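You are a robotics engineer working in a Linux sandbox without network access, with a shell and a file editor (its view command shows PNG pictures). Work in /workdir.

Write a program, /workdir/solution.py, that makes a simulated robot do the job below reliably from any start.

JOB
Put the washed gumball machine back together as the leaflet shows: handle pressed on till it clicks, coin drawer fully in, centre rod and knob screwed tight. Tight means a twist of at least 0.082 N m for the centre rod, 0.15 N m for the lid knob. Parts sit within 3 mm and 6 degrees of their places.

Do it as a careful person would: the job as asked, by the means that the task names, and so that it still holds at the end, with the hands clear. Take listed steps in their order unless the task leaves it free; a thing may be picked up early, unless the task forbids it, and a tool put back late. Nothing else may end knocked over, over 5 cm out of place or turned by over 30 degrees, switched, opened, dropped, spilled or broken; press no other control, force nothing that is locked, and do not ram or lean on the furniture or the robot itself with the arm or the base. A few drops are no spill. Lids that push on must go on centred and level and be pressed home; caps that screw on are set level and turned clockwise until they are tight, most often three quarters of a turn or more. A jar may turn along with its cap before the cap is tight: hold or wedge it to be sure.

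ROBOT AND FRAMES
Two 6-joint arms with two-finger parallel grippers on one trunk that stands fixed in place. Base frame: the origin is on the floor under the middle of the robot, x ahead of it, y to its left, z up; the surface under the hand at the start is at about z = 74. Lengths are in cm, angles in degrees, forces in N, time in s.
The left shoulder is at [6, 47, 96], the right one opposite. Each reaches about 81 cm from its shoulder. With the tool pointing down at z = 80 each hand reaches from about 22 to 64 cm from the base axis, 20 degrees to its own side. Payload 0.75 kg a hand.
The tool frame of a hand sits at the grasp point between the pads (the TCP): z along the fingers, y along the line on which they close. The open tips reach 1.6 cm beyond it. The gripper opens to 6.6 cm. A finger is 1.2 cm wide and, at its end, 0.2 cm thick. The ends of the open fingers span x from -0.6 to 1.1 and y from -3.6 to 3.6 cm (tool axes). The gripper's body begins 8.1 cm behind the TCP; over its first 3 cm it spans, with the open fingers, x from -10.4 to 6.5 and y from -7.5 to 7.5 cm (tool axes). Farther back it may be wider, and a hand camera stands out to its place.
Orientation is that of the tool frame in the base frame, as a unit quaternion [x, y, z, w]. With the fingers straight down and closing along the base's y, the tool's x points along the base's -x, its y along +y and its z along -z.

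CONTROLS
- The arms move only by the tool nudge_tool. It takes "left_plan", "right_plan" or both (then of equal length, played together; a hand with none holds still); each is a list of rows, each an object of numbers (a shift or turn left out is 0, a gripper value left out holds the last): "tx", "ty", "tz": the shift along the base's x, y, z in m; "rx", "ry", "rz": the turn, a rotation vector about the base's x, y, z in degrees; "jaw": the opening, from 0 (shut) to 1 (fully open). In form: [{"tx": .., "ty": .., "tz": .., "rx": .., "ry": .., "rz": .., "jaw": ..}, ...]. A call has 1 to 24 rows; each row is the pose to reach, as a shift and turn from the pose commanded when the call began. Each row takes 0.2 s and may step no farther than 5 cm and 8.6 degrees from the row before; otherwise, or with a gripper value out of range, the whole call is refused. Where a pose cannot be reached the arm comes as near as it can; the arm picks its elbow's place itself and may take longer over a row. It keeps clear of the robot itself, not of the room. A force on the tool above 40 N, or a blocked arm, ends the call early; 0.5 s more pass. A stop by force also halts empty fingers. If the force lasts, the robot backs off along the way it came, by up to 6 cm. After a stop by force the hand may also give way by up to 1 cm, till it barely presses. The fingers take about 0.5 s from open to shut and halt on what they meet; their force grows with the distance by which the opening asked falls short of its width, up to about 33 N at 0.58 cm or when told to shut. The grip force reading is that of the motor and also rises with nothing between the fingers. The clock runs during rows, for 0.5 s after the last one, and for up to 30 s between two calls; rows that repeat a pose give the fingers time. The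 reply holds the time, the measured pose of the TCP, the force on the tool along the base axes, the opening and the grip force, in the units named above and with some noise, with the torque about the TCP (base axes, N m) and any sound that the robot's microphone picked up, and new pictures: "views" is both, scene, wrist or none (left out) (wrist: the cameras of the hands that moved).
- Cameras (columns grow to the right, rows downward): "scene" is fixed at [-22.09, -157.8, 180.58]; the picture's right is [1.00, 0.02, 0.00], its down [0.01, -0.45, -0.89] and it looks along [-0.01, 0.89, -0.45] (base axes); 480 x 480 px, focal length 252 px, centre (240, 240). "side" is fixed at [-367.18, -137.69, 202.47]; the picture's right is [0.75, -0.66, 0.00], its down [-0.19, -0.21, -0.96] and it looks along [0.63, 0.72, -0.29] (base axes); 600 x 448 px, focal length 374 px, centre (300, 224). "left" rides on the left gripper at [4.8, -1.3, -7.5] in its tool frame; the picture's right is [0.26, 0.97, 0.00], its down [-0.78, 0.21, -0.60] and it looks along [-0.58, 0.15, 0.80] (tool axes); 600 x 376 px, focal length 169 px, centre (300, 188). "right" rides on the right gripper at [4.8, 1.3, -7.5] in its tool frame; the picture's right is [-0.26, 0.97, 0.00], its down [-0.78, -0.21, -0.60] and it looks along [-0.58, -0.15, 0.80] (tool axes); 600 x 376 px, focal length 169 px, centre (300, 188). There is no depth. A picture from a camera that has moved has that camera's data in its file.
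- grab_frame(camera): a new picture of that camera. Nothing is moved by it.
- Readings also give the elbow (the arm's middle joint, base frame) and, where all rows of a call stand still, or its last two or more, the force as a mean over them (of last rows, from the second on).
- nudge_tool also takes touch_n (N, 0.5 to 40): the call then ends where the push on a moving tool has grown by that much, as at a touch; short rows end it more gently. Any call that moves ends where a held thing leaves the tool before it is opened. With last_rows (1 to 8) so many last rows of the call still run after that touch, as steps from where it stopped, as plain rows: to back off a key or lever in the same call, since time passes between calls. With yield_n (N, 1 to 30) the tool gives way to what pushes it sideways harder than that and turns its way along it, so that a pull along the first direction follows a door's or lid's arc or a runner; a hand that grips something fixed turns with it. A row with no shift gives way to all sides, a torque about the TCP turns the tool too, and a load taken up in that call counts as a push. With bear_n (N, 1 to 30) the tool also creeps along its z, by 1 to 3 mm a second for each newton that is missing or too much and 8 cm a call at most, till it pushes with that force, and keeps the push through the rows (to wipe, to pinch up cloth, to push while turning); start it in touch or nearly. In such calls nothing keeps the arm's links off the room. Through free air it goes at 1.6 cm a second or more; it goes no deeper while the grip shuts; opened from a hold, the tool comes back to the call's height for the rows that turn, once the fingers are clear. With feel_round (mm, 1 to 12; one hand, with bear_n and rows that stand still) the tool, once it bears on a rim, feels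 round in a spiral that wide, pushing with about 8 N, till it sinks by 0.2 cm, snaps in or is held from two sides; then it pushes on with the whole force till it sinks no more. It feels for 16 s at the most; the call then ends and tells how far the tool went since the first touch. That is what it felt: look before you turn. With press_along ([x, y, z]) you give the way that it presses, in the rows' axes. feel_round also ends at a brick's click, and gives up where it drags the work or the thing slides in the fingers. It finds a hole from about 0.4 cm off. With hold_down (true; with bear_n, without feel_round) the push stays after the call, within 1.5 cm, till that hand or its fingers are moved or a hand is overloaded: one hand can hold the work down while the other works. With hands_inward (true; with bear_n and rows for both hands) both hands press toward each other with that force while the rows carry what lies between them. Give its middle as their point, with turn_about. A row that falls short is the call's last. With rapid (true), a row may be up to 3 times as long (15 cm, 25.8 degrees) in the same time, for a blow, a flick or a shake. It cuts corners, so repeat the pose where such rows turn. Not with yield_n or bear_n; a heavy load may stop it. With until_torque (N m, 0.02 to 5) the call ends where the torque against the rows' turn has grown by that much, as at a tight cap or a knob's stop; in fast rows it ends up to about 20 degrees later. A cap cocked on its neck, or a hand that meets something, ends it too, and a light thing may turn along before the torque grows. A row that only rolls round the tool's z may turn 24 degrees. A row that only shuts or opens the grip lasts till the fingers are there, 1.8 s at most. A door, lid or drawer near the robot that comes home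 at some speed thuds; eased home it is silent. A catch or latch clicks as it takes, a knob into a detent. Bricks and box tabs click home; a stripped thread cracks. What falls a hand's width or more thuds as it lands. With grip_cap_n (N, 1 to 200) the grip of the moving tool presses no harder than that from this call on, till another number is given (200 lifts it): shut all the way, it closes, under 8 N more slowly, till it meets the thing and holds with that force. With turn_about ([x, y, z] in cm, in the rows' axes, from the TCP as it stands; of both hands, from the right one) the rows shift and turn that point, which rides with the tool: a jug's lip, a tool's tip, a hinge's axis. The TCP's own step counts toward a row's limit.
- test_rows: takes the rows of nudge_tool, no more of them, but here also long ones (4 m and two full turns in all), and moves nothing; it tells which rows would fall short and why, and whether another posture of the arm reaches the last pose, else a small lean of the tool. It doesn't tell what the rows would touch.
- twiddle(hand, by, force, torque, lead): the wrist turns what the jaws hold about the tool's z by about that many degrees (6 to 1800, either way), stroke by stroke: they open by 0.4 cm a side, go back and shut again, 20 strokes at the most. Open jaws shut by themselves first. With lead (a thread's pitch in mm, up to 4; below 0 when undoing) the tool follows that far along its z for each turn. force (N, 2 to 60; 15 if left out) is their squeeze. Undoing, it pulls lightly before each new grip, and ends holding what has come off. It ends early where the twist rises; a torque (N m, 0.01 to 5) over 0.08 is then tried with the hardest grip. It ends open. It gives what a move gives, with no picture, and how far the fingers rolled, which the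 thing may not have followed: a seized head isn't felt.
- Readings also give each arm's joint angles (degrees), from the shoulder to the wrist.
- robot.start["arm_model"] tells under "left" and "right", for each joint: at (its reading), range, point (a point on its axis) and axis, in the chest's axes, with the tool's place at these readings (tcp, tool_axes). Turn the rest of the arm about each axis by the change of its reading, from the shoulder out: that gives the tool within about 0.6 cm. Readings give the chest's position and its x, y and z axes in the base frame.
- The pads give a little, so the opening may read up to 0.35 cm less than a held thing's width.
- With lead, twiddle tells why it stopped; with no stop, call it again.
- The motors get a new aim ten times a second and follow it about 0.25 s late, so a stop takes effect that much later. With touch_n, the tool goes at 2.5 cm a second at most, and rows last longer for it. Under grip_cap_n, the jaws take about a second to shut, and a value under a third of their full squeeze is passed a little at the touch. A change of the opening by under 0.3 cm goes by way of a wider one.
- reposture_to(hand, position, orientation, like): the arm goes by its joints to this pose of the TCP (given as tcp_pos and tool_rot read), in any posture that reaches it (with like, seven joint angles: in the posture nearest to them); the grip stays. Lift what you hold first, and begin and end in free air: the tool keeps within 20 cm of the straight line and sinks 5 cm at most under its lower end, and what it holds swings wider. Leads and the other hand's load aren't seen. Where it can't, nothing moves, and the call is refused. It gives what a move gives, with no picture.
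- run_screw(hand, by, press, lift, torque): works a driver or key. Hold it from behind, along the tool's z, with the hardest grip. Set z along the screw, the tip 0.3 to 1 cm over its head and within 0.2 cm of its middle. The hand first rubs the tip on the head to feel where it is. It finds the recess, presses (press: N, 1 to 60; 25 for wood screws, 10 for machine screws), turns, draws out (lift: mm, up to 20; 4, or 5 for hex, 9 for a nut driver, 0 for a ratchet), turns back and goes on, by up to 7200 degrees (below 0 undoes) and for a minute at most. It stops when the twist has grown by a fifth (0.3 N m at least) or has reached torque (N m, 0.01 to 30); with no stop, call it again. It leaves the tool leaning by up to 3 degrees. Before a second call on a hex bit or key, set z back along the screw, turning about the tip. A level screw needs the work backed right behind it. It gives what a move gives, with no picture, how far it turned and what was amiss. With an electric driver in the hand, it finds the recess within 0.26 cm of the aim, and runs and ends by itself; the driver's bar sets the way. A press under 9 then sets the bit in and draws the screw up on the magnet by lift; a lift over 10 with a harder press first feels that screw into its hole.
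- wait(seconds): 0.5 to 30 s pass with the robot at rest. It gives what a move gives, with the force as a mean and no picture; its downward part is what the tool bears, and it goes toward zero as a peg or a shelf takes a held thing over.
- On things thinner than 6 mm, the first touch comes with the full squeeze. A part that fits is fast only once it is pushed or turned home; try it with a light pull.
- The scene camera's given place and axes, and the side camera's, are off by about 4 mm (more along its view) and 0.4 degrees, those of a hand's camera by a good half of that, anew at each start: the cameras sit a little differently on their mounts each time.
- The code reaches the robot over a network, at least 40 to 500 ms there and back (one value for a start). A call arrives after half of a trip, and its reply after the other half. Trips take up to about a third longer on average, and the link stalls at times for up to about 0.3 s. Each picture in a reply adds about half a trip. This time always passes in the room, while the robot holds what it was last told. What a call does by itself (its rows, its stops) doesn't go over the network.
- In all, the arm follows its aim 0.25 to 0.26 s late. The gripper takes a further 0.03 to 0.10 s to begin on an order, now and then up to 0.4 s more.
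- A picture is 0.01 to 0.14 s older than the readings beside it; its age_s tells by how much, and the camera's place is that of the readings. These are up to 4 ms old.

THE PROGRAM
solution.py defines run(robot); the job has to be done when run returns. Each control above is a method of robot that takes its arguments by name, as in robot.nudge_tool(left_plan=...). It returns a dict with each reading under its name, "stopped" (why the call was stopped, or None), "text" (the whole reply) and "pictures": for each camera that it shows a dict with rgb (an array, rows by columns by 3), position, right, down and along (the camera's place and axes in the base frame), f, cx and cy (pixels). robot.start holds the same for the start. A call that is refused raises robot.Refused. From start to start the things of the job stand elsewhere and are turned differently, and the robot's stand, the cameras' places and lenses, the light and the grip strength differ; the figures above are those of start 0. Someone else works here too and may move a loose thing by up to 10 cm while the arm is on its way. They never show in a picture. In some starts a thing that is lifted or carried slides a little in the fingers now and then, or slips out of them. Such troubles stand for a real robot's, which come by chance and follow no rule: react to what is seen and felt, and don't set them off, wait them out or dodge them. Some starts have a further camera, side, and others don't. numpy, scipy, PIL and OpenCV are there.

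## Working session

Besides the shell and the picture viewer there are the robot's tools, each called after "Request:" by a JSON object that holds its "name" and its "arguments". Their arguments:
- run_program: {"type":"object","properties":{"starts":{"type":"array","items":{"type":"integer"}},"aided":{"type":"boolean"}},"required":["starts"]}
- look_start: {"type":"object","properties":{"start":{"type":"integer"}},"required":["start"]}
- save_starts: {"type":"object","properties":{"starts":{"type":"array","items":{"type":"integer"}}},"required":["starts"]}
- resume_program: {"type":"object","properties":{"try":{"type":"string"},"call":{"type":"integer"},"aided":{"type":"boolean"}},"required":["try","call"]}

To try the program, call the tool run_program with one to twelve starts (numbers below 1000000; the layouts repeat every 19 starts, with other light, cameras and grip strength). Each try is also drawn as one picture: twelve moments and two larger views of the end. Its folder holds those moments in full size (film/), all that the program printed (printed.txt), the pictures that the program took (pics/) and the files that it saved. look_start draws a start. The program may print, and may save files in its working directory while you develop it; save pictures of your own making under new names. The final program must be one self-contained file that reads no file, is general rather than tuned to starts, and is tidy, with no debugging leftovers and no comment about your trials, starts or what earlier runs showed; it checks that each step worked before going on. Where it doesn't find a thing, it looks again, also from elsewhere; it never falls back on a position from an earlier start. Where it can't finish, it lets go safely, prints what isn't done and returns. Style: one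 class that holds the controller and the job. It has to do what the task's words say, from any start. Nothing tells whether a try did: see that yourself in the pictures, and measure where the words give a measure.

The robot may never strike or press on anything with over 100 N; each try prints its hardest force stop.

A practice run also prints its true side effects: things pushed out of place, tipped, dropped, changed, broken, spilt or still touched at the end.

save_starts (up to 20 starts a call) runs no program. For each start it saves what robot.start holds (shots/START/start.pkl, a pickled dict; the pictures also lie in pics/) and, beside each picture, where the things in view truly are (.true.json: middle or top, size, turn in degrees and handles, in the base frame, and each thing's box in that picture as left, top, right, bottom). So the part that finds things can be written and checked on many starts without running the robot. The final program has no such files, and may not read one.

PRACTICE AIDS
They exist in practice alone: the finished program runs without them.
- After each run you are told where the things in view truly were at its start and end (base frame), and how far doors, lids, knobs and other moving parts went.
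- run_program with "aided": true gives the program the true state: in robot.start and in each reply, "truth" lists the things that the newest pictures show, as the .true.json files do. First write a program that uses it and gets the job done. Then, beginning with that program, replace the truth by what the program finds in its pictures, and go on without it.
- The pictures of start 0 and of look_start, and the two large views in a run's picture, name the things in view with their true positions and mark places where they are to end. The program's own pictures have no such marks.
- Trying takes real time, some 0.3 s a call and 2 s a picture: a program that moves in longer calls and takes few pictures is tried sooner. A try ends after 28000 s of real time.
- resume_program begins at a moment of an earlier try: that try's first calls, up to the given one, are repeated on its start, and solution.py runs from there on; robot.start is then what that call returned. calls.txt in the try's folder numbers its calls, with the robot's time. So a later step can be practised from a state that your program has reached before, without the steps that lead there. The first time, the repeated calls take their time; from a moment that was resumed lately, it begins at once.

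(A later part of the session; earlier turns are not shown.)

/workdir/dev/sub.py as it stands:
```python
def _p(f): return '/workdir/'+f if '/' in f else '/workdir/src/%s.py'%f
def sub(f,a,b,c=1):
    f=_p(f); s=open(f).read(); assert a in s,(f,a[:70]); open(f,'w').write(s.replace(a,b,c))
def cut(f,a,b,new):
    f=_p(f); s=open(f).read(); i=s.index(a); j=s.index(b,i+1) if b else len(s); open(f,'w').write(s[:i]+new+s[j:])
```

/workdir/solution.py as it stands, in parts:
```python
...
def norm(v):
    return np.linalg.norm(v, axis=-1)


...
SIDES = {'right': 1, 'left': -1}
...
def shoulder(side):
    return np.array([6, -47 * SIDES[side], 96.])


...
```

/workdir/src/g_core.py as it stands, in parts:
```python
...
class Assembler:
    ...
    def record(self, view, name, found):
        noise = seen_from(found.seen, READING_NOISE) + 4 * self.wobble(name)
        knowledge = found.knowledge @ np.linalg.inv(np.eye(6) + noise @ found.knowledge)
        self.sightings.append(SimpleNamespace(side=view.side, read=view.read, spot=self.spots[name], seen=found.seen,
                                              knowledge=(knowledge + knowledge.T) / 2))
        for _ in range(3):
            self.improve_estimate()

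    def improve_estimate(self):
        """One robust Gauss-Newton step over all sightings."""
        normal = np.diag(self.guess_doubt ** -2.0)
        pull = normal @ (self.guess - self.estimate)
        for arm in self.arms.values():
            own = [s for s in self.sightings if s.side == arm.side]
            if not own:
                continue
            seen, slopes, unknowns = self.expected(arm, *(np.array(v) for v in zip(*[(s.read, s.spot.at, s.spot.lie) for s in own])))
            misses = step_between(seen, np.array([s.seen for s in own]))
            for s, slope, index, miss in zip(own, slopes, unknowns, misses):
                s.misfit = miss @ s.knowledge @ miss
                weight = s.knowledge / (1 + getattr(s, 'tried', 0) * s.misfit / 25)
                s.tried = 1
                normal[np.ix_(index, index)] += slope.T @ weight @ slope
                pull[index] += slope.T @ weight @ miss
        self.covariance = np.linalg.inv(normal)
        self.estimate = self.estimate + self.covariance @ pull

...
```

```bash
cd /workdir; cat src/j_fitting.py
```

```text
    # ------------------------------------------------------------ putting parts in
    # A job holds the arm, the part's name, its entry (door) and seat, and the body's frame as that arm's camera sees it,
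    # with the turn that suits the hand.

    def aimed(self, job, out, aside=0, tilt=(0, 0, 0)):
        """The tool's pose that has the held part this far out of its seat."""
        nose = carry(job.seat, job.door.nose)
        return job.body @ pose(nose + job.door.way * out + aside, turn(tilt)) @ pose(-nose) @ job.seat @ inverse(job.arm.hold)

    def offset(self, job, point=(0, 0, 0)):
        """Where a point of the held part is from its place in the seat, in the body's axes."""
        return carry(inverse(job.body) @ self.tool(job.arm) @ job.arm.hold, point) - carry(job.seat, point)

    def fit_in_machine(self, view, name, place, doubt):
        """Fits a part that should have this pose on or in the machine."""
        camera = self.camera(view)
        found = fit(view, PARTS[name].model, inverse(camera) @ place, doubt, self.blockers(view, name, inverse(camera) @ place))
        found.place = camera @ found.seen
        return found

    def review(self, job, doubt=(0.15, 0.15, 1.2)):
        """Looks at the held part and the machine."""
        body, guide = self.sight(job.arm, 'body', doubt, needed=False), job.door.guide
        if guide != 'body':
            found = self.fit_in_machine(job.arm.view, guide, body @ PARTS[guide].seat, spread(0.08, 0.4))
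            if found.worth > 0.4:
                body = found.place @ inverse(PARTS[guide].seat)
        job.body = body @ job.turn

    def suit_turn(self, job):
        """Chooses the turn of a round part's seat anew, since the part may hang otherwise in the fingers than was planned."""
        arm, turns = job.arm, job.turn @ symmetries(job.name)
        q, cost = (v[:, 0] for v in self.seatings(arm, job.name, self.where('body'), turns, inverse(arm.hold), job.grasp.opening[None]))
        cost += np.nan_to_num(0.008 * norm(q[:, 2] - self.angles(arm)))
        cost[0] -= 1
        if np.isfinite(cost.min()):
            job.turn, job.there = turns[cost.argmin()], q[cost.argmin(), 2]

    def present(self, job):
        """Brings the held part up to its entry."""
        arm, door, first = job.arm, job.door, job.door.stages[0]
        if job.name not in (*SIDE_PARTS, *THREADS):
            self.suit_turn(job)
        job.body = self.where('body') @ job.turn
        self.travel(arm, posture_near(arm.side, self.aimed(job, door.clear + 2), job.there))
        self.review(job, None)
        last = max(door.gates, default=door.clear) + first.out + 0.4
        for out in [last + 2.5] * (door.clear > last + 3) + [last]:
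            self.slide(arm, self.aimed(job, out, first.aside, first.tilt), pace=1)
            self.review(job, None)

    def attempts(self, job, gate, count=16):
        """Lines the part up before a gate, each time a little aside of the last, and gives that offset."""
        arm, door, first = job.arm, job.door, job.door.stages[0]
        for attempt in range(count):
            a, b = 0.55 * attempt ** 0.55 * np.array([np.cos(2.4 * attempt), np.sin(2.4 * attempt)])
            aside = door.play * (a * np.roll(door.way, 1) + b * np.roll(door.way, 2))
            for step in door.stages[:-1]:
                self.settle(arm, self.aimed(job, gate + step.out, aside + step.aside, step.tilt), carry(arm.hold, door.nose),
                            step.within, job.body[:3, :3], free=step is first)
            yield aside
            self.slide(arm, self.aimed(job, gate + first.out + 0.3, aside + first.aside, first.tilt), pace=0.5, free=False)
        raise RuntimeError('the %s does not go in' % PARTS[job.name].title)

    def enter(self, job, gate):
        """Tries a gate with short, light pushes till the part goes in."""
        last = job.door.stages[-1]
        for tried, aside in enumerate(self.attempts(job, gate)):
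            self.slide(job.arm, self.aimed(job, gate + last.out, aside + last.aside, last.tilt), pace=0.2, free=False)
            for stirred in (False, True):
                if stirred:
                    self.stir(job, gate + last.out, last.aside, last.tilt)
                self.review(job)
                if max(self.offset(job, point) @ job.door.way for point in arc(job.door.rim, 0)) < gate + last.out + last.within + 0.025 * tried:
                    return

    def stir(self, job, out, aside, tilt):
        """Moves the part round in a small spiral while it bears on the machine, so that it drops in."""
        arm, door, angles = job.arm, job.door, np.linspace(0, 4 * np.pi, 17)[1:, None]
        spiral = np.sin(angles / 4) * (np.cos(angles) * np.roll(door.way, 1) + np.sin(angles) * np.roll(door.way, 2))
        tools = np.array([self.aimed(job, out, aside + np.minimum(2.5 * door.play, 0.3) * way, tilt + twist * door.way)
                          for way, twist in zip(spiral, door.wiggle * np.sin(angles / 2))])
        self.follow(arm, posture_near(arm.side, tools, self.angles(arm)), free=False)

    def push_home(self, job):
        """Slides the part along its way till it stops in its seat."""
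        out = self.offset(job) @ job.door.way
        for stop in [s for s in (6, 4, 2, 0.6) if s < out - 0.6] + [-0.3, -0.6, -1]:
            self.slide(job.arm, self.aimed(job, stop), pace=0.4, free=False)
            self.review(job, (0.25, 0.25, 2))
            if stop < 0 and self.offset(job) @ job.door.way < 0.15 - 0.1 * stop:
                return
        if self.offset(job) @ job.door.way > 0.6:
            raise RuntimeError('the %s sticks on its way in' % PARTS[job.name].title)

    def press_on(self, job):
        """Presses the handle on till it clicks, while the other hand holds the body."""
        arm, helper, clicks = job.arm, self.other(job.arm), self.clicks
        brace = self.plan_brace(helper, self.where('body'), self.angles(arm))
        if not np.isfinite(brace.cost):
            raise RuntimeError('the other hand cannot hold the body')
        self.take('body', brace)
        helper.held = None
        self.review(job, (0.3, 0.3, 3))
        for aside in self.attempts(job, job.door.gates[0]):
            self.slide(arm, self.aimed(job, 0.3, aside), pace=0.2, free=False)
            for force in (5, 9, 14):
                if self.clicks == clicks:
                    self.slide(arm, self.aimed(job, 0, aside), pace=0.3, free=False, force=-force * job.body[:3, :3] @ job.door.way)
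            self.handle_clicked = self.clicks > clicks
            if self.handle_clicked:
                break
            self.follow(arm, self.angles(arm)[None], free=False)
            self.review(job, (0.3, 0.3, 3))
        self.let_go(arm, job.door.spare)
        self.let_go(helper, 2)
        self.park(helper)

    # ------------------------------------------------------------ screwing

    def bear_down(self, arm, force):
        self.follow(arm, self.angles(arm)[None], free=False, force=-force * Z)

    def stroke(self, arm):
        """Turns the gripped part as far as the wrist goes. Tells whether it ran freely."""
        return self.roll(arm, 160 - SIDES[arm.side] * arm.read[5], 8.3, until_torque=0.09)

    def unwind(self, arm):
        self.roll(arm, -60 * int((SIDES[arm.side] * arm.read[5] + 165) / 60))

    def turn_on(self, job):
        """Turns a part that stands on its thread. Tells whether it has caught, so that it resists a light pull."""
        arm = job.arm
        self.bear_down(arm, 4)
        self.stroke(arm)
        self.bear_down(arm, 0)
        before = self.tool(arm)
        self.slide(arm, shift(z=0.6) @ before, pace=0.3, free=False)
        if (self.tool(arm) - before)[2, 3] < 0.34:
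            return True
        self.unwind(arm)
        self.face(job)
        return False

    def start_thread(self, job):
        start = THREADS[job.name].start
        for aside in self.attempts(job, start, 8):
            self.slide(job.arm, self.aimed(job, start - 0.3, aside), pace=0.2, free=False)
            if self.turn_on(job):
                return

    def face(self, job):
        """Takes the turn of the seat from the hand, which has rolled."""
        job.turn = spin(Z, heading(inverse(self.where('body')) @ self.tool(job.arm) @ job.arm.hold))
        self.review(job, (0.3, 0.3, 4))

    def regrip(self, job, out):
        """Opens the fingers, turns the hand back and takes the part again, which stands this far out of its seat."""
        arm, name, hold = job.arm, job.name, job.arm.hold
        self.bear_down(arm, 0)
        arm.held = None
        self.grip(arm, arm.gap + 1.3)
        self.unwind(arm)
        self.face(job)
        found = self.fit_in_machine(arm.view, name, job.body @ shift(z=out) @ job.seat, spread(0.1, 0.1, 0.15, 0.3, 0.3, 3))
        middle = carry(found.place if found.worth > 0.4 else job.body @ job.seat, Z * job.grasp.tool[2, 3])
        arm.hold = inverse(job.grasp.tool) @ spin(Z, heading(job.grasp.tool @ hold))
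        goal = self.aimed(job, max(out - 0.15, 0.25))
        goal[:2, 3] += middle[:2] - carry(goal, CENTRED * (1, 1, 0))[:2]
        self.settle(arm, goal, CENTRED, (0.07, 0.07, 0.12), tries=4)
        self.grip(arm, 0)
        if not -0.3 < arm.gap - job.grasp.width < 0.3:
            self.lose(name, 'is not on its thread')
        arm.held = name

    def screw(self, job):
        """Screws the part down stroke by stroke, till it stands a slow twist that is greater than the one asked for."""
        arm, thread, stops = job.arm, THREADS[job.name], 0
        for strokes in range(1, 25):
            self.regrip(job, max(0.5 - 0.085 * strokes, 0))
            self.bear_down(arm, 3)
            if stops == thread.stops:
                if not self.roll(arm, 25, 1, until_torque=thread.proof):
                    return
                stops -= 1
            elif self.stroke(arm):
                stops = 0
            else:
                self.roll(arm, min(thread.brisk_turn, 168 - SIDES[arm.side] * arm.read[5]))
                stops += 1
        raise RuntimeError('the %s does not get tight' % PARTS[job.name].title)

    # ------------------------------------------------------------ one part after the other

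    def locate_in_machine(self, view, name, body, twist):
        """Fits a part at its seat, allowing for its lying askew, part of the way out or turned by about twist."""
        door, seat = ENTRIES[name], PARTS[name].seat
        guesses = [pose(door.way * out) @ seat for out in (0, 0.6, 1.2, door.clear)]
        guesses += [spin(Z, angle) @ shift(z=rise + pivot) @ seat @ spin(Y, tilt) @ shift(z=-pivot) @ spin(Z, -angle)
                    for rise, tilt, pivot in PERCHES.get(name, ()) for angle in range(0, 360, 90 if tilt < 8 else 45)]
        if name in ('ring', 'globe', 'lid'):  # slid aside, with that side up on the edge of its seat
            guesses += [spin(Z, angle) @ shift(aside, 0, 0.3) @ seat @ spin(Y, -3.5) @ spin(Z, -angle)
                        for aside in (0.5, 1.1) for angle in range(0, 360, 45)]
        fits = [self.fit_in_machine(view, name, body @ guess, spread(0.12, 0.12, 0.12, 1.5, 1.5, twist)) for guess in guesses]
        return max(fits, key=lambda found: found.evidence + 0.06 * found.weight * (found is fits[0]))

    def inspect(self, arm, name, turned, twist=1.5, looks=range(3)):
        """Looks for a part in the machine, from where the hand is (look 0) and from elsewhere. If it is there, that becomes
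        its spot. Gives the step from its seat to it, or None; turned is the turn of that seat in the body."""
        seat, best = turned @ PARTS[name].seat, None
        for look in looks:
            if look:
                body = self.where('body')
                self.look_at(arm, carry(body @ seat, Z), body[:3, :3] @ ENTRIES[name].way * (name in SIDE_PARTS))
            self.update_machine(name)
            body = self.sight(arm, 'body', (0.3, 0.3, 3), needed=False)
            self.update_machine()
            found = self.locate_in_machine(arm.view, name, body @ turned, twist)
            found.miss = step_between(body @ seat, found.place)
            if convincing(found) and found.worth > LEAST_WORTH.get(name, 0) and (best is None or found.worth > best.worth or is_home(name, found.miss)):
                best = found
                if is_home(name, best.miss):
                    break
        if best:
            self.spot_in_machine(name, moved(self.where('body') @ seat, best.miss))
            return best.miss

    def find_in_machine(self, name):
        """Looks whether a lost part lies in the machine; if it has dropped right into its place, it counts as fitted."""
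        arm = min(self.arms.values(), key=lambda arm: norm((shoulder(arm.side) - self.where('body')[:3, 3])[:2]) + 99 * bool(arm.held))
        spot = self.spots[name]
        self.spot_in_machine(name, self.where('body') @ PARTS[name].seat)
        self.lost.discard(name)
        self.park(self.other(arm))
        miss = self.inspect(arm, name, np.eye(4), 1.5 if name in SIDE_PARTS else 25, (1, 2))
        if miss is None:
            self.spots[name] = spot
            self.lost.add(name)
        elif is_home(name, miss) and name not in THREADS and (name != 'handle' or self.handle_clicked):
            self.count_in(name)
        return miss is not None

    def count_in(self, name):
        self.fitted.append(name)
        self.lost.discard(name)
        self.update_machine()

    def update_machine(self, *more):
        self.machine = sampled(join(PARTS['body'].shape, *[placed(PARTS[n].seat, PARTS[n].shape) for n in {*self.fitted, *more}]), 0.4)

    def look_at(self, arm, target, facing):
        """Takes the camera to a new place from which it sees the target, best from where that is facing.
        Tells whether there is such a place."""
        q, eyes = self.viewpoints(arm, target, [15, 19, 24], [30, 45, 60, 75])
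        if len(q):
            sight, now = unit(eyes - target), unit(carry(self.tool(arm), arm.mount[:3, 3]) - target)
            cost = self.effort(arm, q) + 0.15 * norm(eyes - target) + 4 * (angle_between(sight, now) < 25) - 3 * sight @ facing
            self.travel(arm, q[cost.argmin()], OPEN)
        return len(q) > 0

    def install(self, name, following):
        """Takes a part from where it lies to its place in the machine, which is first placed to suit it and those following."""
        if name in self.fitted:
            return
        if name in (*SIDE_PARTS, 'wheel') and not self.in_machine(name):
            self.bring_body([name, *following])
        self.under_way = name
        job = self.screw_in(name) if name in THREADS else self.bring_in(name)
        if name == 'handle':
            self.press_on(job)
        else:
            if name not in THREADS:
                self.push_home(job)
            self.let_go(job.arm, job.door.spare, 6 if name == 'rod' else 4)
        self.spot_in_machine(name, self.where('body') @ job.turn @ job.seat)
        miss = self.inspect(job.arm, name, job.turn)
        if miss is None:
            self.lose(name, 'is not in its place')
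        if not is_home(name, miss):
            raise RuntimeError('the %s lies askew' % PARTS[name].title)
        self.count_in(name)

    def bring_in(self, name):
        """Takes a part, unless a hand still has it, through the narrow places on its way."""
        job = next((arm.job for arm in self.arms.values() if arm.held == name), None) or self.fetch(name)
        self.present(job)
        for gate in job.door.gates if name != 'handle' else ():
            self.enter(job, gate)
        return job

    def screw_in(self, name):
        """Starts a part on its thread and screws it tight."""
        start, there = THREADS[name].start, (inverse(self.where('body') @ PARTS[name].seat) @ self.where(name))[:3, 3]
        job = None if name in self.lying() and norm(there[:2]) < 0.4 and -0.3 < there[2] < start + 0.3 else self.bring_in(name)
        if job and job.grasp.lean:
            self.settle(job.arm, self.aimed(job, start + 0.2), job.arm.hold[:3, 3], (0.05, 0.05, 0.12))
            self.slide(job.arm, self.aimed(job, start - 0.3), pace=0.2, free=False)
            self.review(job)
            if norm(self.offset(job) - Z * start) > 0.4:
                raise RuntimeError('the %s does not stand on its thread' % PARTS[name].title)
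            self.spot_in_machine(name, self.where('body') @ job.turn @ shift(z=start) @ job.seat)
            self.let_go(job.arm, back=5)
            job = None
        standing, job = job is None, job or self.take_from_above(name)
        if not (standing and self.turn_on(job)):
            self.start_thread(job)
        self.screw(job)
        return job

    def take_from_above(self, name):
        """Grips a part that stands on its thread, with the wrist's axis in line with it."""
        upright, plans = GRASPS[name][GRASPS[name].final & (GRASPS[name].lean == 0)], []
        for arm in self.arms.values():
            tools = (self.where(name) @ upright.tool)[None]
            q, cost = (v[0] for v in self.stances(arm, name, tools, upright.opening, Z, ['body'] + self.fitted))
            cost += np.nan_to_num(SIDES[arm.side] * q[:, 0, 5] / 100 + stiffness_cost(q[:, 0]))
            plans.append(SimpleNamespace(arm=arm, grasp=upright[cost.argmin()], before=q[cost.argmin(), 1], cost=cost.min()))
        plan = min(plans, key=lambda plan: plan.cost)
        if not np.isfinite(plan.cost):
            raise RuntimeError('the %s cannot be reached from above' % PARTS[name].title)
        self.take(name, plan)
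        job = self.begin_job(name, plan)
        job.there = self.angles(job.arm)
        self.face(job)
        return job
```

```bash
cd /workdir; cp -r src src_037; grep -n "far" src/h_planning.py | head; python3 - <<'E'
exec(open('/workdir/dev/sub.py').read())
sub('g_core',"knowledge=(knowledge + knowledge.T) / 2))","knowledge=(knowledge + knowledge.T) / 2, weighed=False))")
sub('g_core',"""                s.misfit = miss @ s.knowledge @ miss
                weight = s.knowledge / (1 + getattr(s, 'tried', 0) * s.misfit / 25)
                s.tried = 1
""","""                weight = s.knowledge / (1 + s.weighed * (miss @ s.knowledge @ miss) / 25)
                s.weighed = True
""")
E
grep -n misfit src/*.py dev/devbase.py; cat src/h_planning.py
```

```text
98:        """How far a part would be from other things at each of these places."""
114:        near, far = np.sort([norm(places[:, :2, 3] - shoulder(side)[:2]) for side in SIDES], 0)
194:        """How far a part is from a set of balls, or from each of several sets."""
211:        near, far = np.sort([norm(bodies[:, :2, 3] - shoulder(side)[:2]) for side in SIDES], 0)
212:        cost = (np.maximum(near - 51, 0) ** 2 / 6 + np.maximum(far - 59, 0) ** 2 / 20) * (0.25 if sides else 1)
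239:        """The grasp on the body's wall that takes it farthest along its way."""
src/d_arm.py:93:    misfit = np.c_[step_between(tool, tools) / np.repeat([0.01, 0.05], 3),
src/d_arm.py:95:    return given - 0.01 * np.linalg.lstsq((misfit[1:] - misfit[0]).T, misfit[0], rcond=None)[0]

    # ------------------------------------------------------------ choosing grasps and places

    @contextmanager
    def supposing(self, cleared=(), fitted=()):
        """Plans as if some loose parts were cleared away and others fitted."""
        before = self.ignored, self.fitted
        self.ignored, self.fitted = [*self.ignored, *cleared], [*self.fitted, *fitted]
        try:
            yield
        finally:
            self.ignored, self.fitted = before

    def stances(self, arm, name, tools, openings, way=4 * Z, close=(), body=None, careful=True):
        """For tool poses (places by grasps): the postures at them, backed off from them and shifted by way, and their cost."""
        q = postures(arm.side, np.stack([tools, tools @ shift(z=-4), pose(np.reshape(way, (-1, 1, 3))) @ tools], 2))
        room = np.where(np.nan_to_num(np.abs(q - q[..., :1, :]).max((-1, -2)), nan=99) < 60, leeway(q).min(-1), -99)
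        cost = 4 * np.exp(-np.maximum(room, 0) / 9) + 3 * (q[..., 0, 4] < 0) + 0.0001 * q[..., 0, 3] ** 2
        cost = np.where(room > 1.5, cost, np.inf)
        q, cost = np.where((cost[0] <= cost[1])[..., None, None], q[0], q[1]), cost.min(0)
        tips = carry(tools, [(-0.1, 0, 1.56), (0.85, 0, 1.56)])[..., 2].min(-1) - np.abs(tools[..., 2, 1]) * openings / 2
        cost[tips < self.estimate[36] - 0.1] = np.inf
        obstacles = self.obstacles([name], close, body) if careful else self.obstacles(PARTS, ())[1:]
        for opening in np.unique(openings):
            good = np.isfinite(cost) & (openings == opening)
            if good.any():
                free = self.clearance(arm, q[good], hand_balls(arm.side, opening), obstacles, alone=True)[1].min((1, 2))
                cost[good] += np.where(free > 0.2, 3 * np.exp(-np.maximum(free, 0) / 0.7), np.inf)
        return q, cost

    def takings(self, arm, name, places, choice, body=None):
        """Stances for taking a part from the table, or from where it lies askew in the machine."""
        close = ['body'] + self.fitted if self.in_machine(name) else []
        q, cost = self.stances(arm, name, places[:, None] @ choice.approach, choice.opening, self.way_out(name), close, body)
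        return q, cost + choice.cost

    def way_out(self, name):
        """The shift that frees a part from where it lies."""
        if not self.in_machine(name):
            return Z * (5 if name == 'rod' else 3)
        body, door = self.where('body'), ENTRIES[name]
        out = (inverse(body) @ self.where(name) - PARTS[name].seat)[:3, 3] @ door.way
        return body[:3, :3] @ door.way * max(door.clear + 2 - out, 2)

    def seatings(self, arm, name, body, turns, tools, openings):
        """Stances with a part in its seat, for each turn of that seat and each pose of the tool on the part."""
        machine, way = ['body'] + self.fitted, body[:3, :3] @ ENTRIES[name].way * (ENTRIES[name].clear + 2)
        q, cost = self.stances(arm, name, (body @ turns @ PARTS[name].seat)[:, None] @ tools, openings, way, machine, body)
        cost[self.room_for(name, pose(np.outer([0, 0.5, 1], way)) @ body @ PARTS[name].seat, machine).min() < 0.4] = np.inf
        return q, cost + np.nan_to_num(stiffness_cost(q[..., 0, :]) / 2)

    def fittings(self, arm, name, body):
        """For each final grasp of a part: the best turn of its seat, the postures there, and their cost."""
        choice, turns = GRASPS[name][GRASPS[name].final], symmetries(name)
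        q, cost = self.seatings(arm, name, body, turns, choice.tool, choice.opening)
        if name == 'globe':  # the hand must also be able to make up for the globe's sagging
            contact = spin(Z, choice.about) @ pose(GLOBE_RIM)
            sagged = contact @ spin(X, 9) @ inverse(contact) @ choice.tool
            cost = np.clip(self.seatings(arm, name, body, turns, sagged, choice.opening)[1], cost, cost + 6)
        if name in THREADS:
            cost += np.nan_to_num(SIDES[arm.side] * q[..., 0, 5] / 150 + 1) * (choice.lean == 0)
        if name == 'handle':
            for n, k in zip(*np.nonzero(np.isfinite(cost))):
                cost[n, k] += max(self.plan_brace(self.other(arm), body, q[n, k, 0]).cost - 6, 0)
        best, each = cost.argmin(0), np.arange(len(choice))
        return turns[best], q[best, each], cost[best, each]

    def plan_brace(self, arm, body, busy):
        """How this arm can hold the body by its wall while the other one has the posture busy."""
        choice = GRASPS['body'][GRASPS['body'].tool[:, 1, 3] > -3]
        q, cost = (v[0] for v in self.stances(arm, 'body', (body @ choice.tool)[None], choice.opening, Z, self.fitted, body))
        cost += choice.cost + 3 * (np.abs(choice.tool[:, 0, 3]) > 3)
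        theirs, sizes = arm_balls(self.other(arm).side, busy, hand_balls(self.other(arm).side, 4))
        for k in np.flatnonzero(np.isfinite(cost)):
            own, radii = arm_balls(arm.side, q[k], hand_balls(arm.side, 3))
            apart = (norm(own[..., None, :] - theirs) - sizes - radii[:, None]).min()
            cost[k] += 8 * np.exp(2 - apart) if apart > 2 else np.inf
        k = cost.argmin()
        return SimpleNamespace(arm=arm, grasp=choice[k], postures=q[k], before=q[k, 1], cost=cost[k])

    def plan_fitting(self, name, body, places=None):
        """For each place of a part, the cheapest way to take it from there into the machine in one grasp."""
        places, choice = self.where(name)[None] if places is None else places, GRASPS[name][GRASPS[name].final]
        plans = [SimpleNamespace(cost=np.inf)] * len(places)
        for arm in self.arms.values():
            turns, there, cost = self.fittings(arm, name, body)
            cost += [self.setbacks.count((arm.side, grasp.tool.tobytes())) for grasp in choice]
            good = np.argsort(cost + choice.cost)[:min(np.isfinite(cost).sum(), 5000 // len(places))]
            q, total = self.takings(arm, name, places, choice[good]) if len(good) else ((), ())
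            for n, row in enumerate(total):
                k = (row + cost[good]).argmin()
                if row[k] + cost[good[k]] < plans[n].cost:
                    plans[n] = SimpleNamespace(arm=arm, grasp=choice[good[k]], before=q[n, k, 1], turn=turns[good[k]],
                                               there=there[good[k], 2], cost=row[k] + cost[good[k]])
        return plans

    def room_for(self, name, places, skip=()):
        """How far a part would be from other things at each of these places."""
        balls = balls_of(PARTS[name].solids)
        points = carry(places, balls[:, :3])
        return np.min([(distance_to(block, carry(inverse(place), points)) - balls[:, 3]).min(-1)
                       for place, block, _ in self.obstacles([name, *skip])[1:]], 0)

    def plan_move(self, name, body, avoid=np.zeros((0, 3))):
        """The best way to put a part down elsewhere, from where it can go into the machine; avoid lists circles (x, y, radius).
        A tumbled part is brought as near to standing as one grasp allows."""
        lies = [lie for lie in PARTS[name].lies if (self.tumbled(name) if is_tumbled(lie) else name != 'rod')]
        plans = (self.plan_laying(name, lie, body, avoid) for lie in lies)
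        return next((plan for plan in plans if np.isfinite(plan.cost)), SimpleNamespace(cost=np.inf))

    def plan_laying(self, name, lie, body, avoid):
        x, y, angle = self.random.uniform((22, -60, 0), (66, 60, 360), (3000, 3)).T
        places, size = shift(x, y, self.estimate[36]) @ spin(Z, angle), max(PARTS[name].reach, LOOKS[name].radius)
        near, far = np.sort([norm(places[:, :2, 3] - shoulder(side)[:2]) for side in SIDES], 0)
        places = places[(near > 22) & (near < 62) & self.on_table(places, size)]
        room = np.minimum(self.room_for(name, places @ lie), (norm(places[:, None, :2, 3] - avoid[:, :2]) - avoid[:, 2]).min(1, initial=99) - size)
        keep = np.flatnonzero(room > 1.5)[:700 if name in SIDE_PARTS and not is_tumbled(lie) else 200]
        if not len(keep):
            return SimpleNamespace(cost=np.inf)
        places, plans = places[keep] @ lie, []
        if is_tumbled(lie) and name != 'rod':
            righting = GRASPS[name][np.abs(GRASPS[name].lean) < 55]
            later = np.min([self.takings(arm, name, places, righting)[1].min(1) for arm in self.arms.values()], 0)
        else:
            later = [plan.cost for plan in self.plan_fitting(name, body, places)]
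        later = np.minimum(later, 14 + 0.1 * np.abs(places[:, 1, 3]))
        later += 3 * np.exp(-room[keep] / 2) + 0.02 * norm((places - self.where(name))[:, :3, 3])
        for arm in self.arms.values():
            q, cost = (v[0] for v in self.takings(arm, name, self.where(name)[None], GRASPS[name]))
            good = np.argsort(cost)[:min(np.isfinite(cost).sum(), 24)]
            best = np.argsort(later + np.maximum(norm(places[:, :2, 3] - shoulder(arm.side)[:2]) - 60, 0) ** 2 / 12)[:150]
            if len(good):
                there, total = self.stances(arm, name, places[best, None] @ GRASPS[name].tool[good], GRASPS[name].opening[good])
                total += cost[good] + later[best, None]
                n, k = np.unravel_index(total.argmin(), total.shape)
                plans.append(SimpleNamespace(arm=arm, grasp=GRASPS[name][good[k]], before=q[good[k], 1], target=places[best[n]],
                                             there=there[n, k, 2], cost=total[n, k]))
        return min(plans, key=lambda plan: plan.cost, default=SimpleNamespace(cost=np.inf))

    def plan_return(self, arm):
        """Where the held part can be stood back, as near as may be to where it came from, and the posture above that."""
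        name, home = arm.held, self.homes[arm.held]
        steps = self.random.normal(0, (8, 8, 50), (500, 3)) * np.linspace(0, 1.5, 500)[:, None]
        places = shift(*steps[:, :2].T) @ pose(home[:3, 3]) @ spin(Z, steps[:, 2]) @ pose(-home[:3, 3]) @ home
        q, cost = (v[:, 0] for v in self.stances(arm, name, places[:, None] @ inverse(arm.hold), np.array([arm.gap + 1.8]), close=['rest']))
        cost += 0.3 * norm(steps[:, :2]) + 0.01 * np.abs(steps[:, 2]) + np.nan_to_num(0.01 * norm(q[:, 2] - self.angles(arm)))
        cost[1:] += 20 * ((self.room_for(name, places) < 1) | ~self.on_table(places, LOOKS[name].radius) | (name == 'rod'))[1:]
        return places[cost.argmin()], q[cost.argmin(), 2]

    def hindrances(self, name, body=None):
        """What it costs at best to take a part, or to fit it into the body at this pose, if loose parts may be cleared away.
        Also gives those parts, and circles to keep them out of."""
        def best():
            options = [(arm, *self.fittings(arm, name, body)[1:]) if body is not None else
                       (arm, *[v[0] for v in self.takings(arm, name, self.where(name)[None], GRASPS[name])]) for arm in self.arms.values()]
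            return min(((cost.min(), arm, q[cost.argmin()]) for arm, q, cost in options), key=lambda option: option[0])

        cost = best()[0]
        loose = [other for other in self.lying() if other not in (name, 'body', 'rod', 'rest', *self.ignored)]
        with self.supposing(loose):
            cleared, arm, q = best() if cost > 5 else (cost, None, None)
            if cleared + 4 >= cost:
                return cost, [], np.zeros((0, 3))
            busy = [(arm, q)]
            if name == 'handle' and body is not None:
                busy.append((self.other(arm), self.plan_brace(self.other(arm), body, q[0]).postures))
        balls = [np.c_[arm_balls(arm.side, q, hand_balls(arm.side, 5))] for arm, postures in busy for q in postures]
        if body is not None:
            door = ENTRIES[name]
            balls += [balls_at(name, body @ pose(door.way * out) @ PARTS[name].seat) for out in np.linspace(0, door.clear + 2, 3)]
        balls = np.concatenate(balls)
        hits = [other for other in loose if self.gap_to(other, balls[:, :3], balls[:, 3]) < 1]
        return cleared + 2.5 * len(hits), hits, balls[balls[:, 2] - balls[:, 3] < TABLE + 10][:, [0, 1, 3]]

    def shut_in(self, name, body):
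        """By how much a part is harder to take with the machine at this pose than without it."""
        if name in self.ignored or norm((self.where(name) - body)[:2, 3]) > 26:
            return 0
        beside, alone = (min(self.takings(arm, name, self.where(name)[None], GRASPS[name], there)[1].min(initial=25)
                             for arm in self.arms.values()) for there in (body, shift(z=-99) @ body))
        return max(beside - alone - 1, 0)

    def ease_of_fitting(self, name, bodies):
        """Rough cost of fitting a part for each pose of the body, with a price for having to put it down on the way."""
        choice, door, costs = GRASPS[name][GRASPS[name].final], ENTRIES[name], []
        for arm in self.arms.values():
            taking = np.minimum(self.takings(arm, name, self.where(name)[None], choice)[1], 5 + choice.cost)
            fitting = self.stances(arm, name, (bodies @ PARTS[name].seat)[:, None] @ choice.tool, choice.opening,
                                   bodies[:, :3, :3] @ door.way * (door.clear + 2), careful=False)[1]
            costs.append((taking + fitting).min(1))
        return np.minimum(np.min(costs, 0), 30)

    def gap_to(self, name, middles, radii):
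        """How far a part is from a set of balls, or from each of several sets."""
        own = carry(inverse(self.where(name)), middles)
        return np.min([(distance_to(block, own) - radii).min(-1) for block in PARTS[name].solids], 0)

    def in_the_way(self, bodies):
        """For each loose part, whether the body with what is fitted to it would come too near it at these poses."""
        balls = np.concatenate([balls_at(name, PARTS[name].seat) for name in ['body'] + self.fitted])
        balls = balls[balls[:, 2] < 4]
        return {name: self.gap_to(name, carry(bodies, balls[:, :3]), balls[:, 3]) < (2.8 if name in ('globe', 'rest') else 1.8)
                for name in self.lying() if name != 'body'}

    def plan_station(self, names):
        """Where the body should stand for fitting these parts: its poses on the way there, and the parts in that way."""
        now, sides = self.where('body'), [name for name in names if name in SIDE_PARTS]
        x, y, angle = grid(np.arange(31, 58, 2.5), np.arange(-21, 22, 3.5), np.arange(-180, 180, 15) if sides else [0, -20, 20])
        steps = np.r_[np.zeros((1, 3)), np.c_[x - now[0, 3], y - now[1, 3], angle]]
        bodies = shift(*steps[:, :2].T) @ now @ spin(Z, steps[:, 2])
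        near, far = np.sort([norm(bodies[:, :2, 3] - shoulder(side)[:2]) for side in SIDES], 0)
        cost = (np.maximum(near - 51, 0) ** 2 / 6 + np.maximum(far - 59, 0) ** 2 / 20) * (0.25 if sides else 1)
        cost += 0.04 * norm(steps[:, :2]) + 0.006 * np.abs(steps[:, 2]) + steps.any(1) * (2.5 + 99 * ~self.on_table(bodies, 7))
        for name in SIDE_PARTS:
            if name not in self.fitted:
                cost += self.ease_of_fitting(name, bodies) * (1 if name in names else 0.15)
        blocked = self.in_the_way(bodies)
        rough = cost + sum((20 if name in ('rest', 'rod') else 2.5) * hit for name, hit in blocked.items()) * steps.any(1)
        best = SimpleNamespace(cost=np.inf)
        for k in np.argsort(rough)[:120]:
            if rough[k] >= best.cost:
                break
            part, ways = np.linspace(0, 1, 2 + int(norm(steps[k, :2]) / 1.5 + abs(steps[k, 2]) / 10)) if k else np.zeros(1), []
            for turned in (part, np.clip(2 * part - 1, 0, 1), np.clip(2 * part, 0, 1)):
                way = shift(*np.outer(steps[k, :2], part)) @ now @ spin(Z, turned * steps[k, 2])
                hits = [name for name, hit in self.in_the_way(way).items() if hit[1:].sum() > hit[0] * min(3, len(way) - 1)]
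                ways.append(SimpleNamespace(cost=cost[k] + sum(20 if name in ('rest', 'rod') else 2.5 for name in hits), way=way, hits=hits))
            station = min(ways, key=lambda option: option.cost)
            for n, name in enumerate(names):
                with self.supposing(station.hits, names[:n]):
                    if station.cost < best.cost:
                        station.cost += self.shut_in(name, bodies[k])
                    if station.cost < best.cost and name in sides:
                        station.cost += np.clip(self.hindrances(name, bodies[k])[0] - 3, 0, 20)
            best = min(best, station, key=lambda option: option.cost)
        return best

    def plan_drag(self, way):
        """The grasp on the body's wall that takes it farthest along its way."""
        plans, choice = [], GRASPS['body']
        choice = choice[choice.tool[:, 1, 3] > -3] if 'chute' in self.fitted else choice
        for arm in self.arms.values():
            tools = way[:, None] @ choice.tool
            q, cost = self.stances(arm, 'body', tools, choice.opening, Z, self.fitted, careful=False)
            cost[0] = self.stances(arm, 'body', tools[:1], choice.opening, Z, self.fitted)[1][0]
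            smooth = np.abs(np.diff(q[:, :, 0], axis=0, prepend=q[:1, :, 0])).max(-1) < 40
            good = np.cumprod(np.isfinite(cost) & smooth, 0).astype(bool)
            total = np.where(good, cost + stiffness_cost(q[:, :, 0]), 0).max(0) + choice.cost + 20 * (1 - good.mean(0)) + 99 * ~good[1]
            k = total.argmin()
            plans.append(SimpleNamespace(arm=arm, grasp=choice[k], before=q[0, k, 1], way=way[good[:, k]], cost=total[k]))
        return min(plans, key=lambda plan: plan.cost)

    def on_table(self, places, radius):
        return look_up(self.table_room, ((places[:, :2, 3] - CELLS[0, 0, :2]) / CELL)[:, ::-1]) >= radius
```

```bash
cd /workdir; python3 - <<'E'
exec(open('/workdir/dev/sub.py').read())
sub('h_planning',"""        near, far = np.sort([norm(places[:, :2, 3] - shoulder(side)[:2]) for side in SIDES], 0)
        places = places[""","""        near = np.min([norm(places[:, :2, 3] - shoulder(side)[:2]) for side in SIDES], 0)
        places = places[""")
E
cat src/*.py > solution.py; python3 -c "import solution; print('ok')"; tail -12 solution.py
```

```text
ok
        except RuntimeError:
            print('Not done:', ', '.join(PARTS[name].title for names in STAGES for name in names if name not in self.fitted))
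        for arm in self.arms.values():
            try:
                self.free_hand(arm, keep='')
                self.park(arm)
            except (RuntimeError, ValueError, self.robot.Refused) as trouble:
                self.report(trouble)


def run(robot):
    Assembler(robot).work()
```

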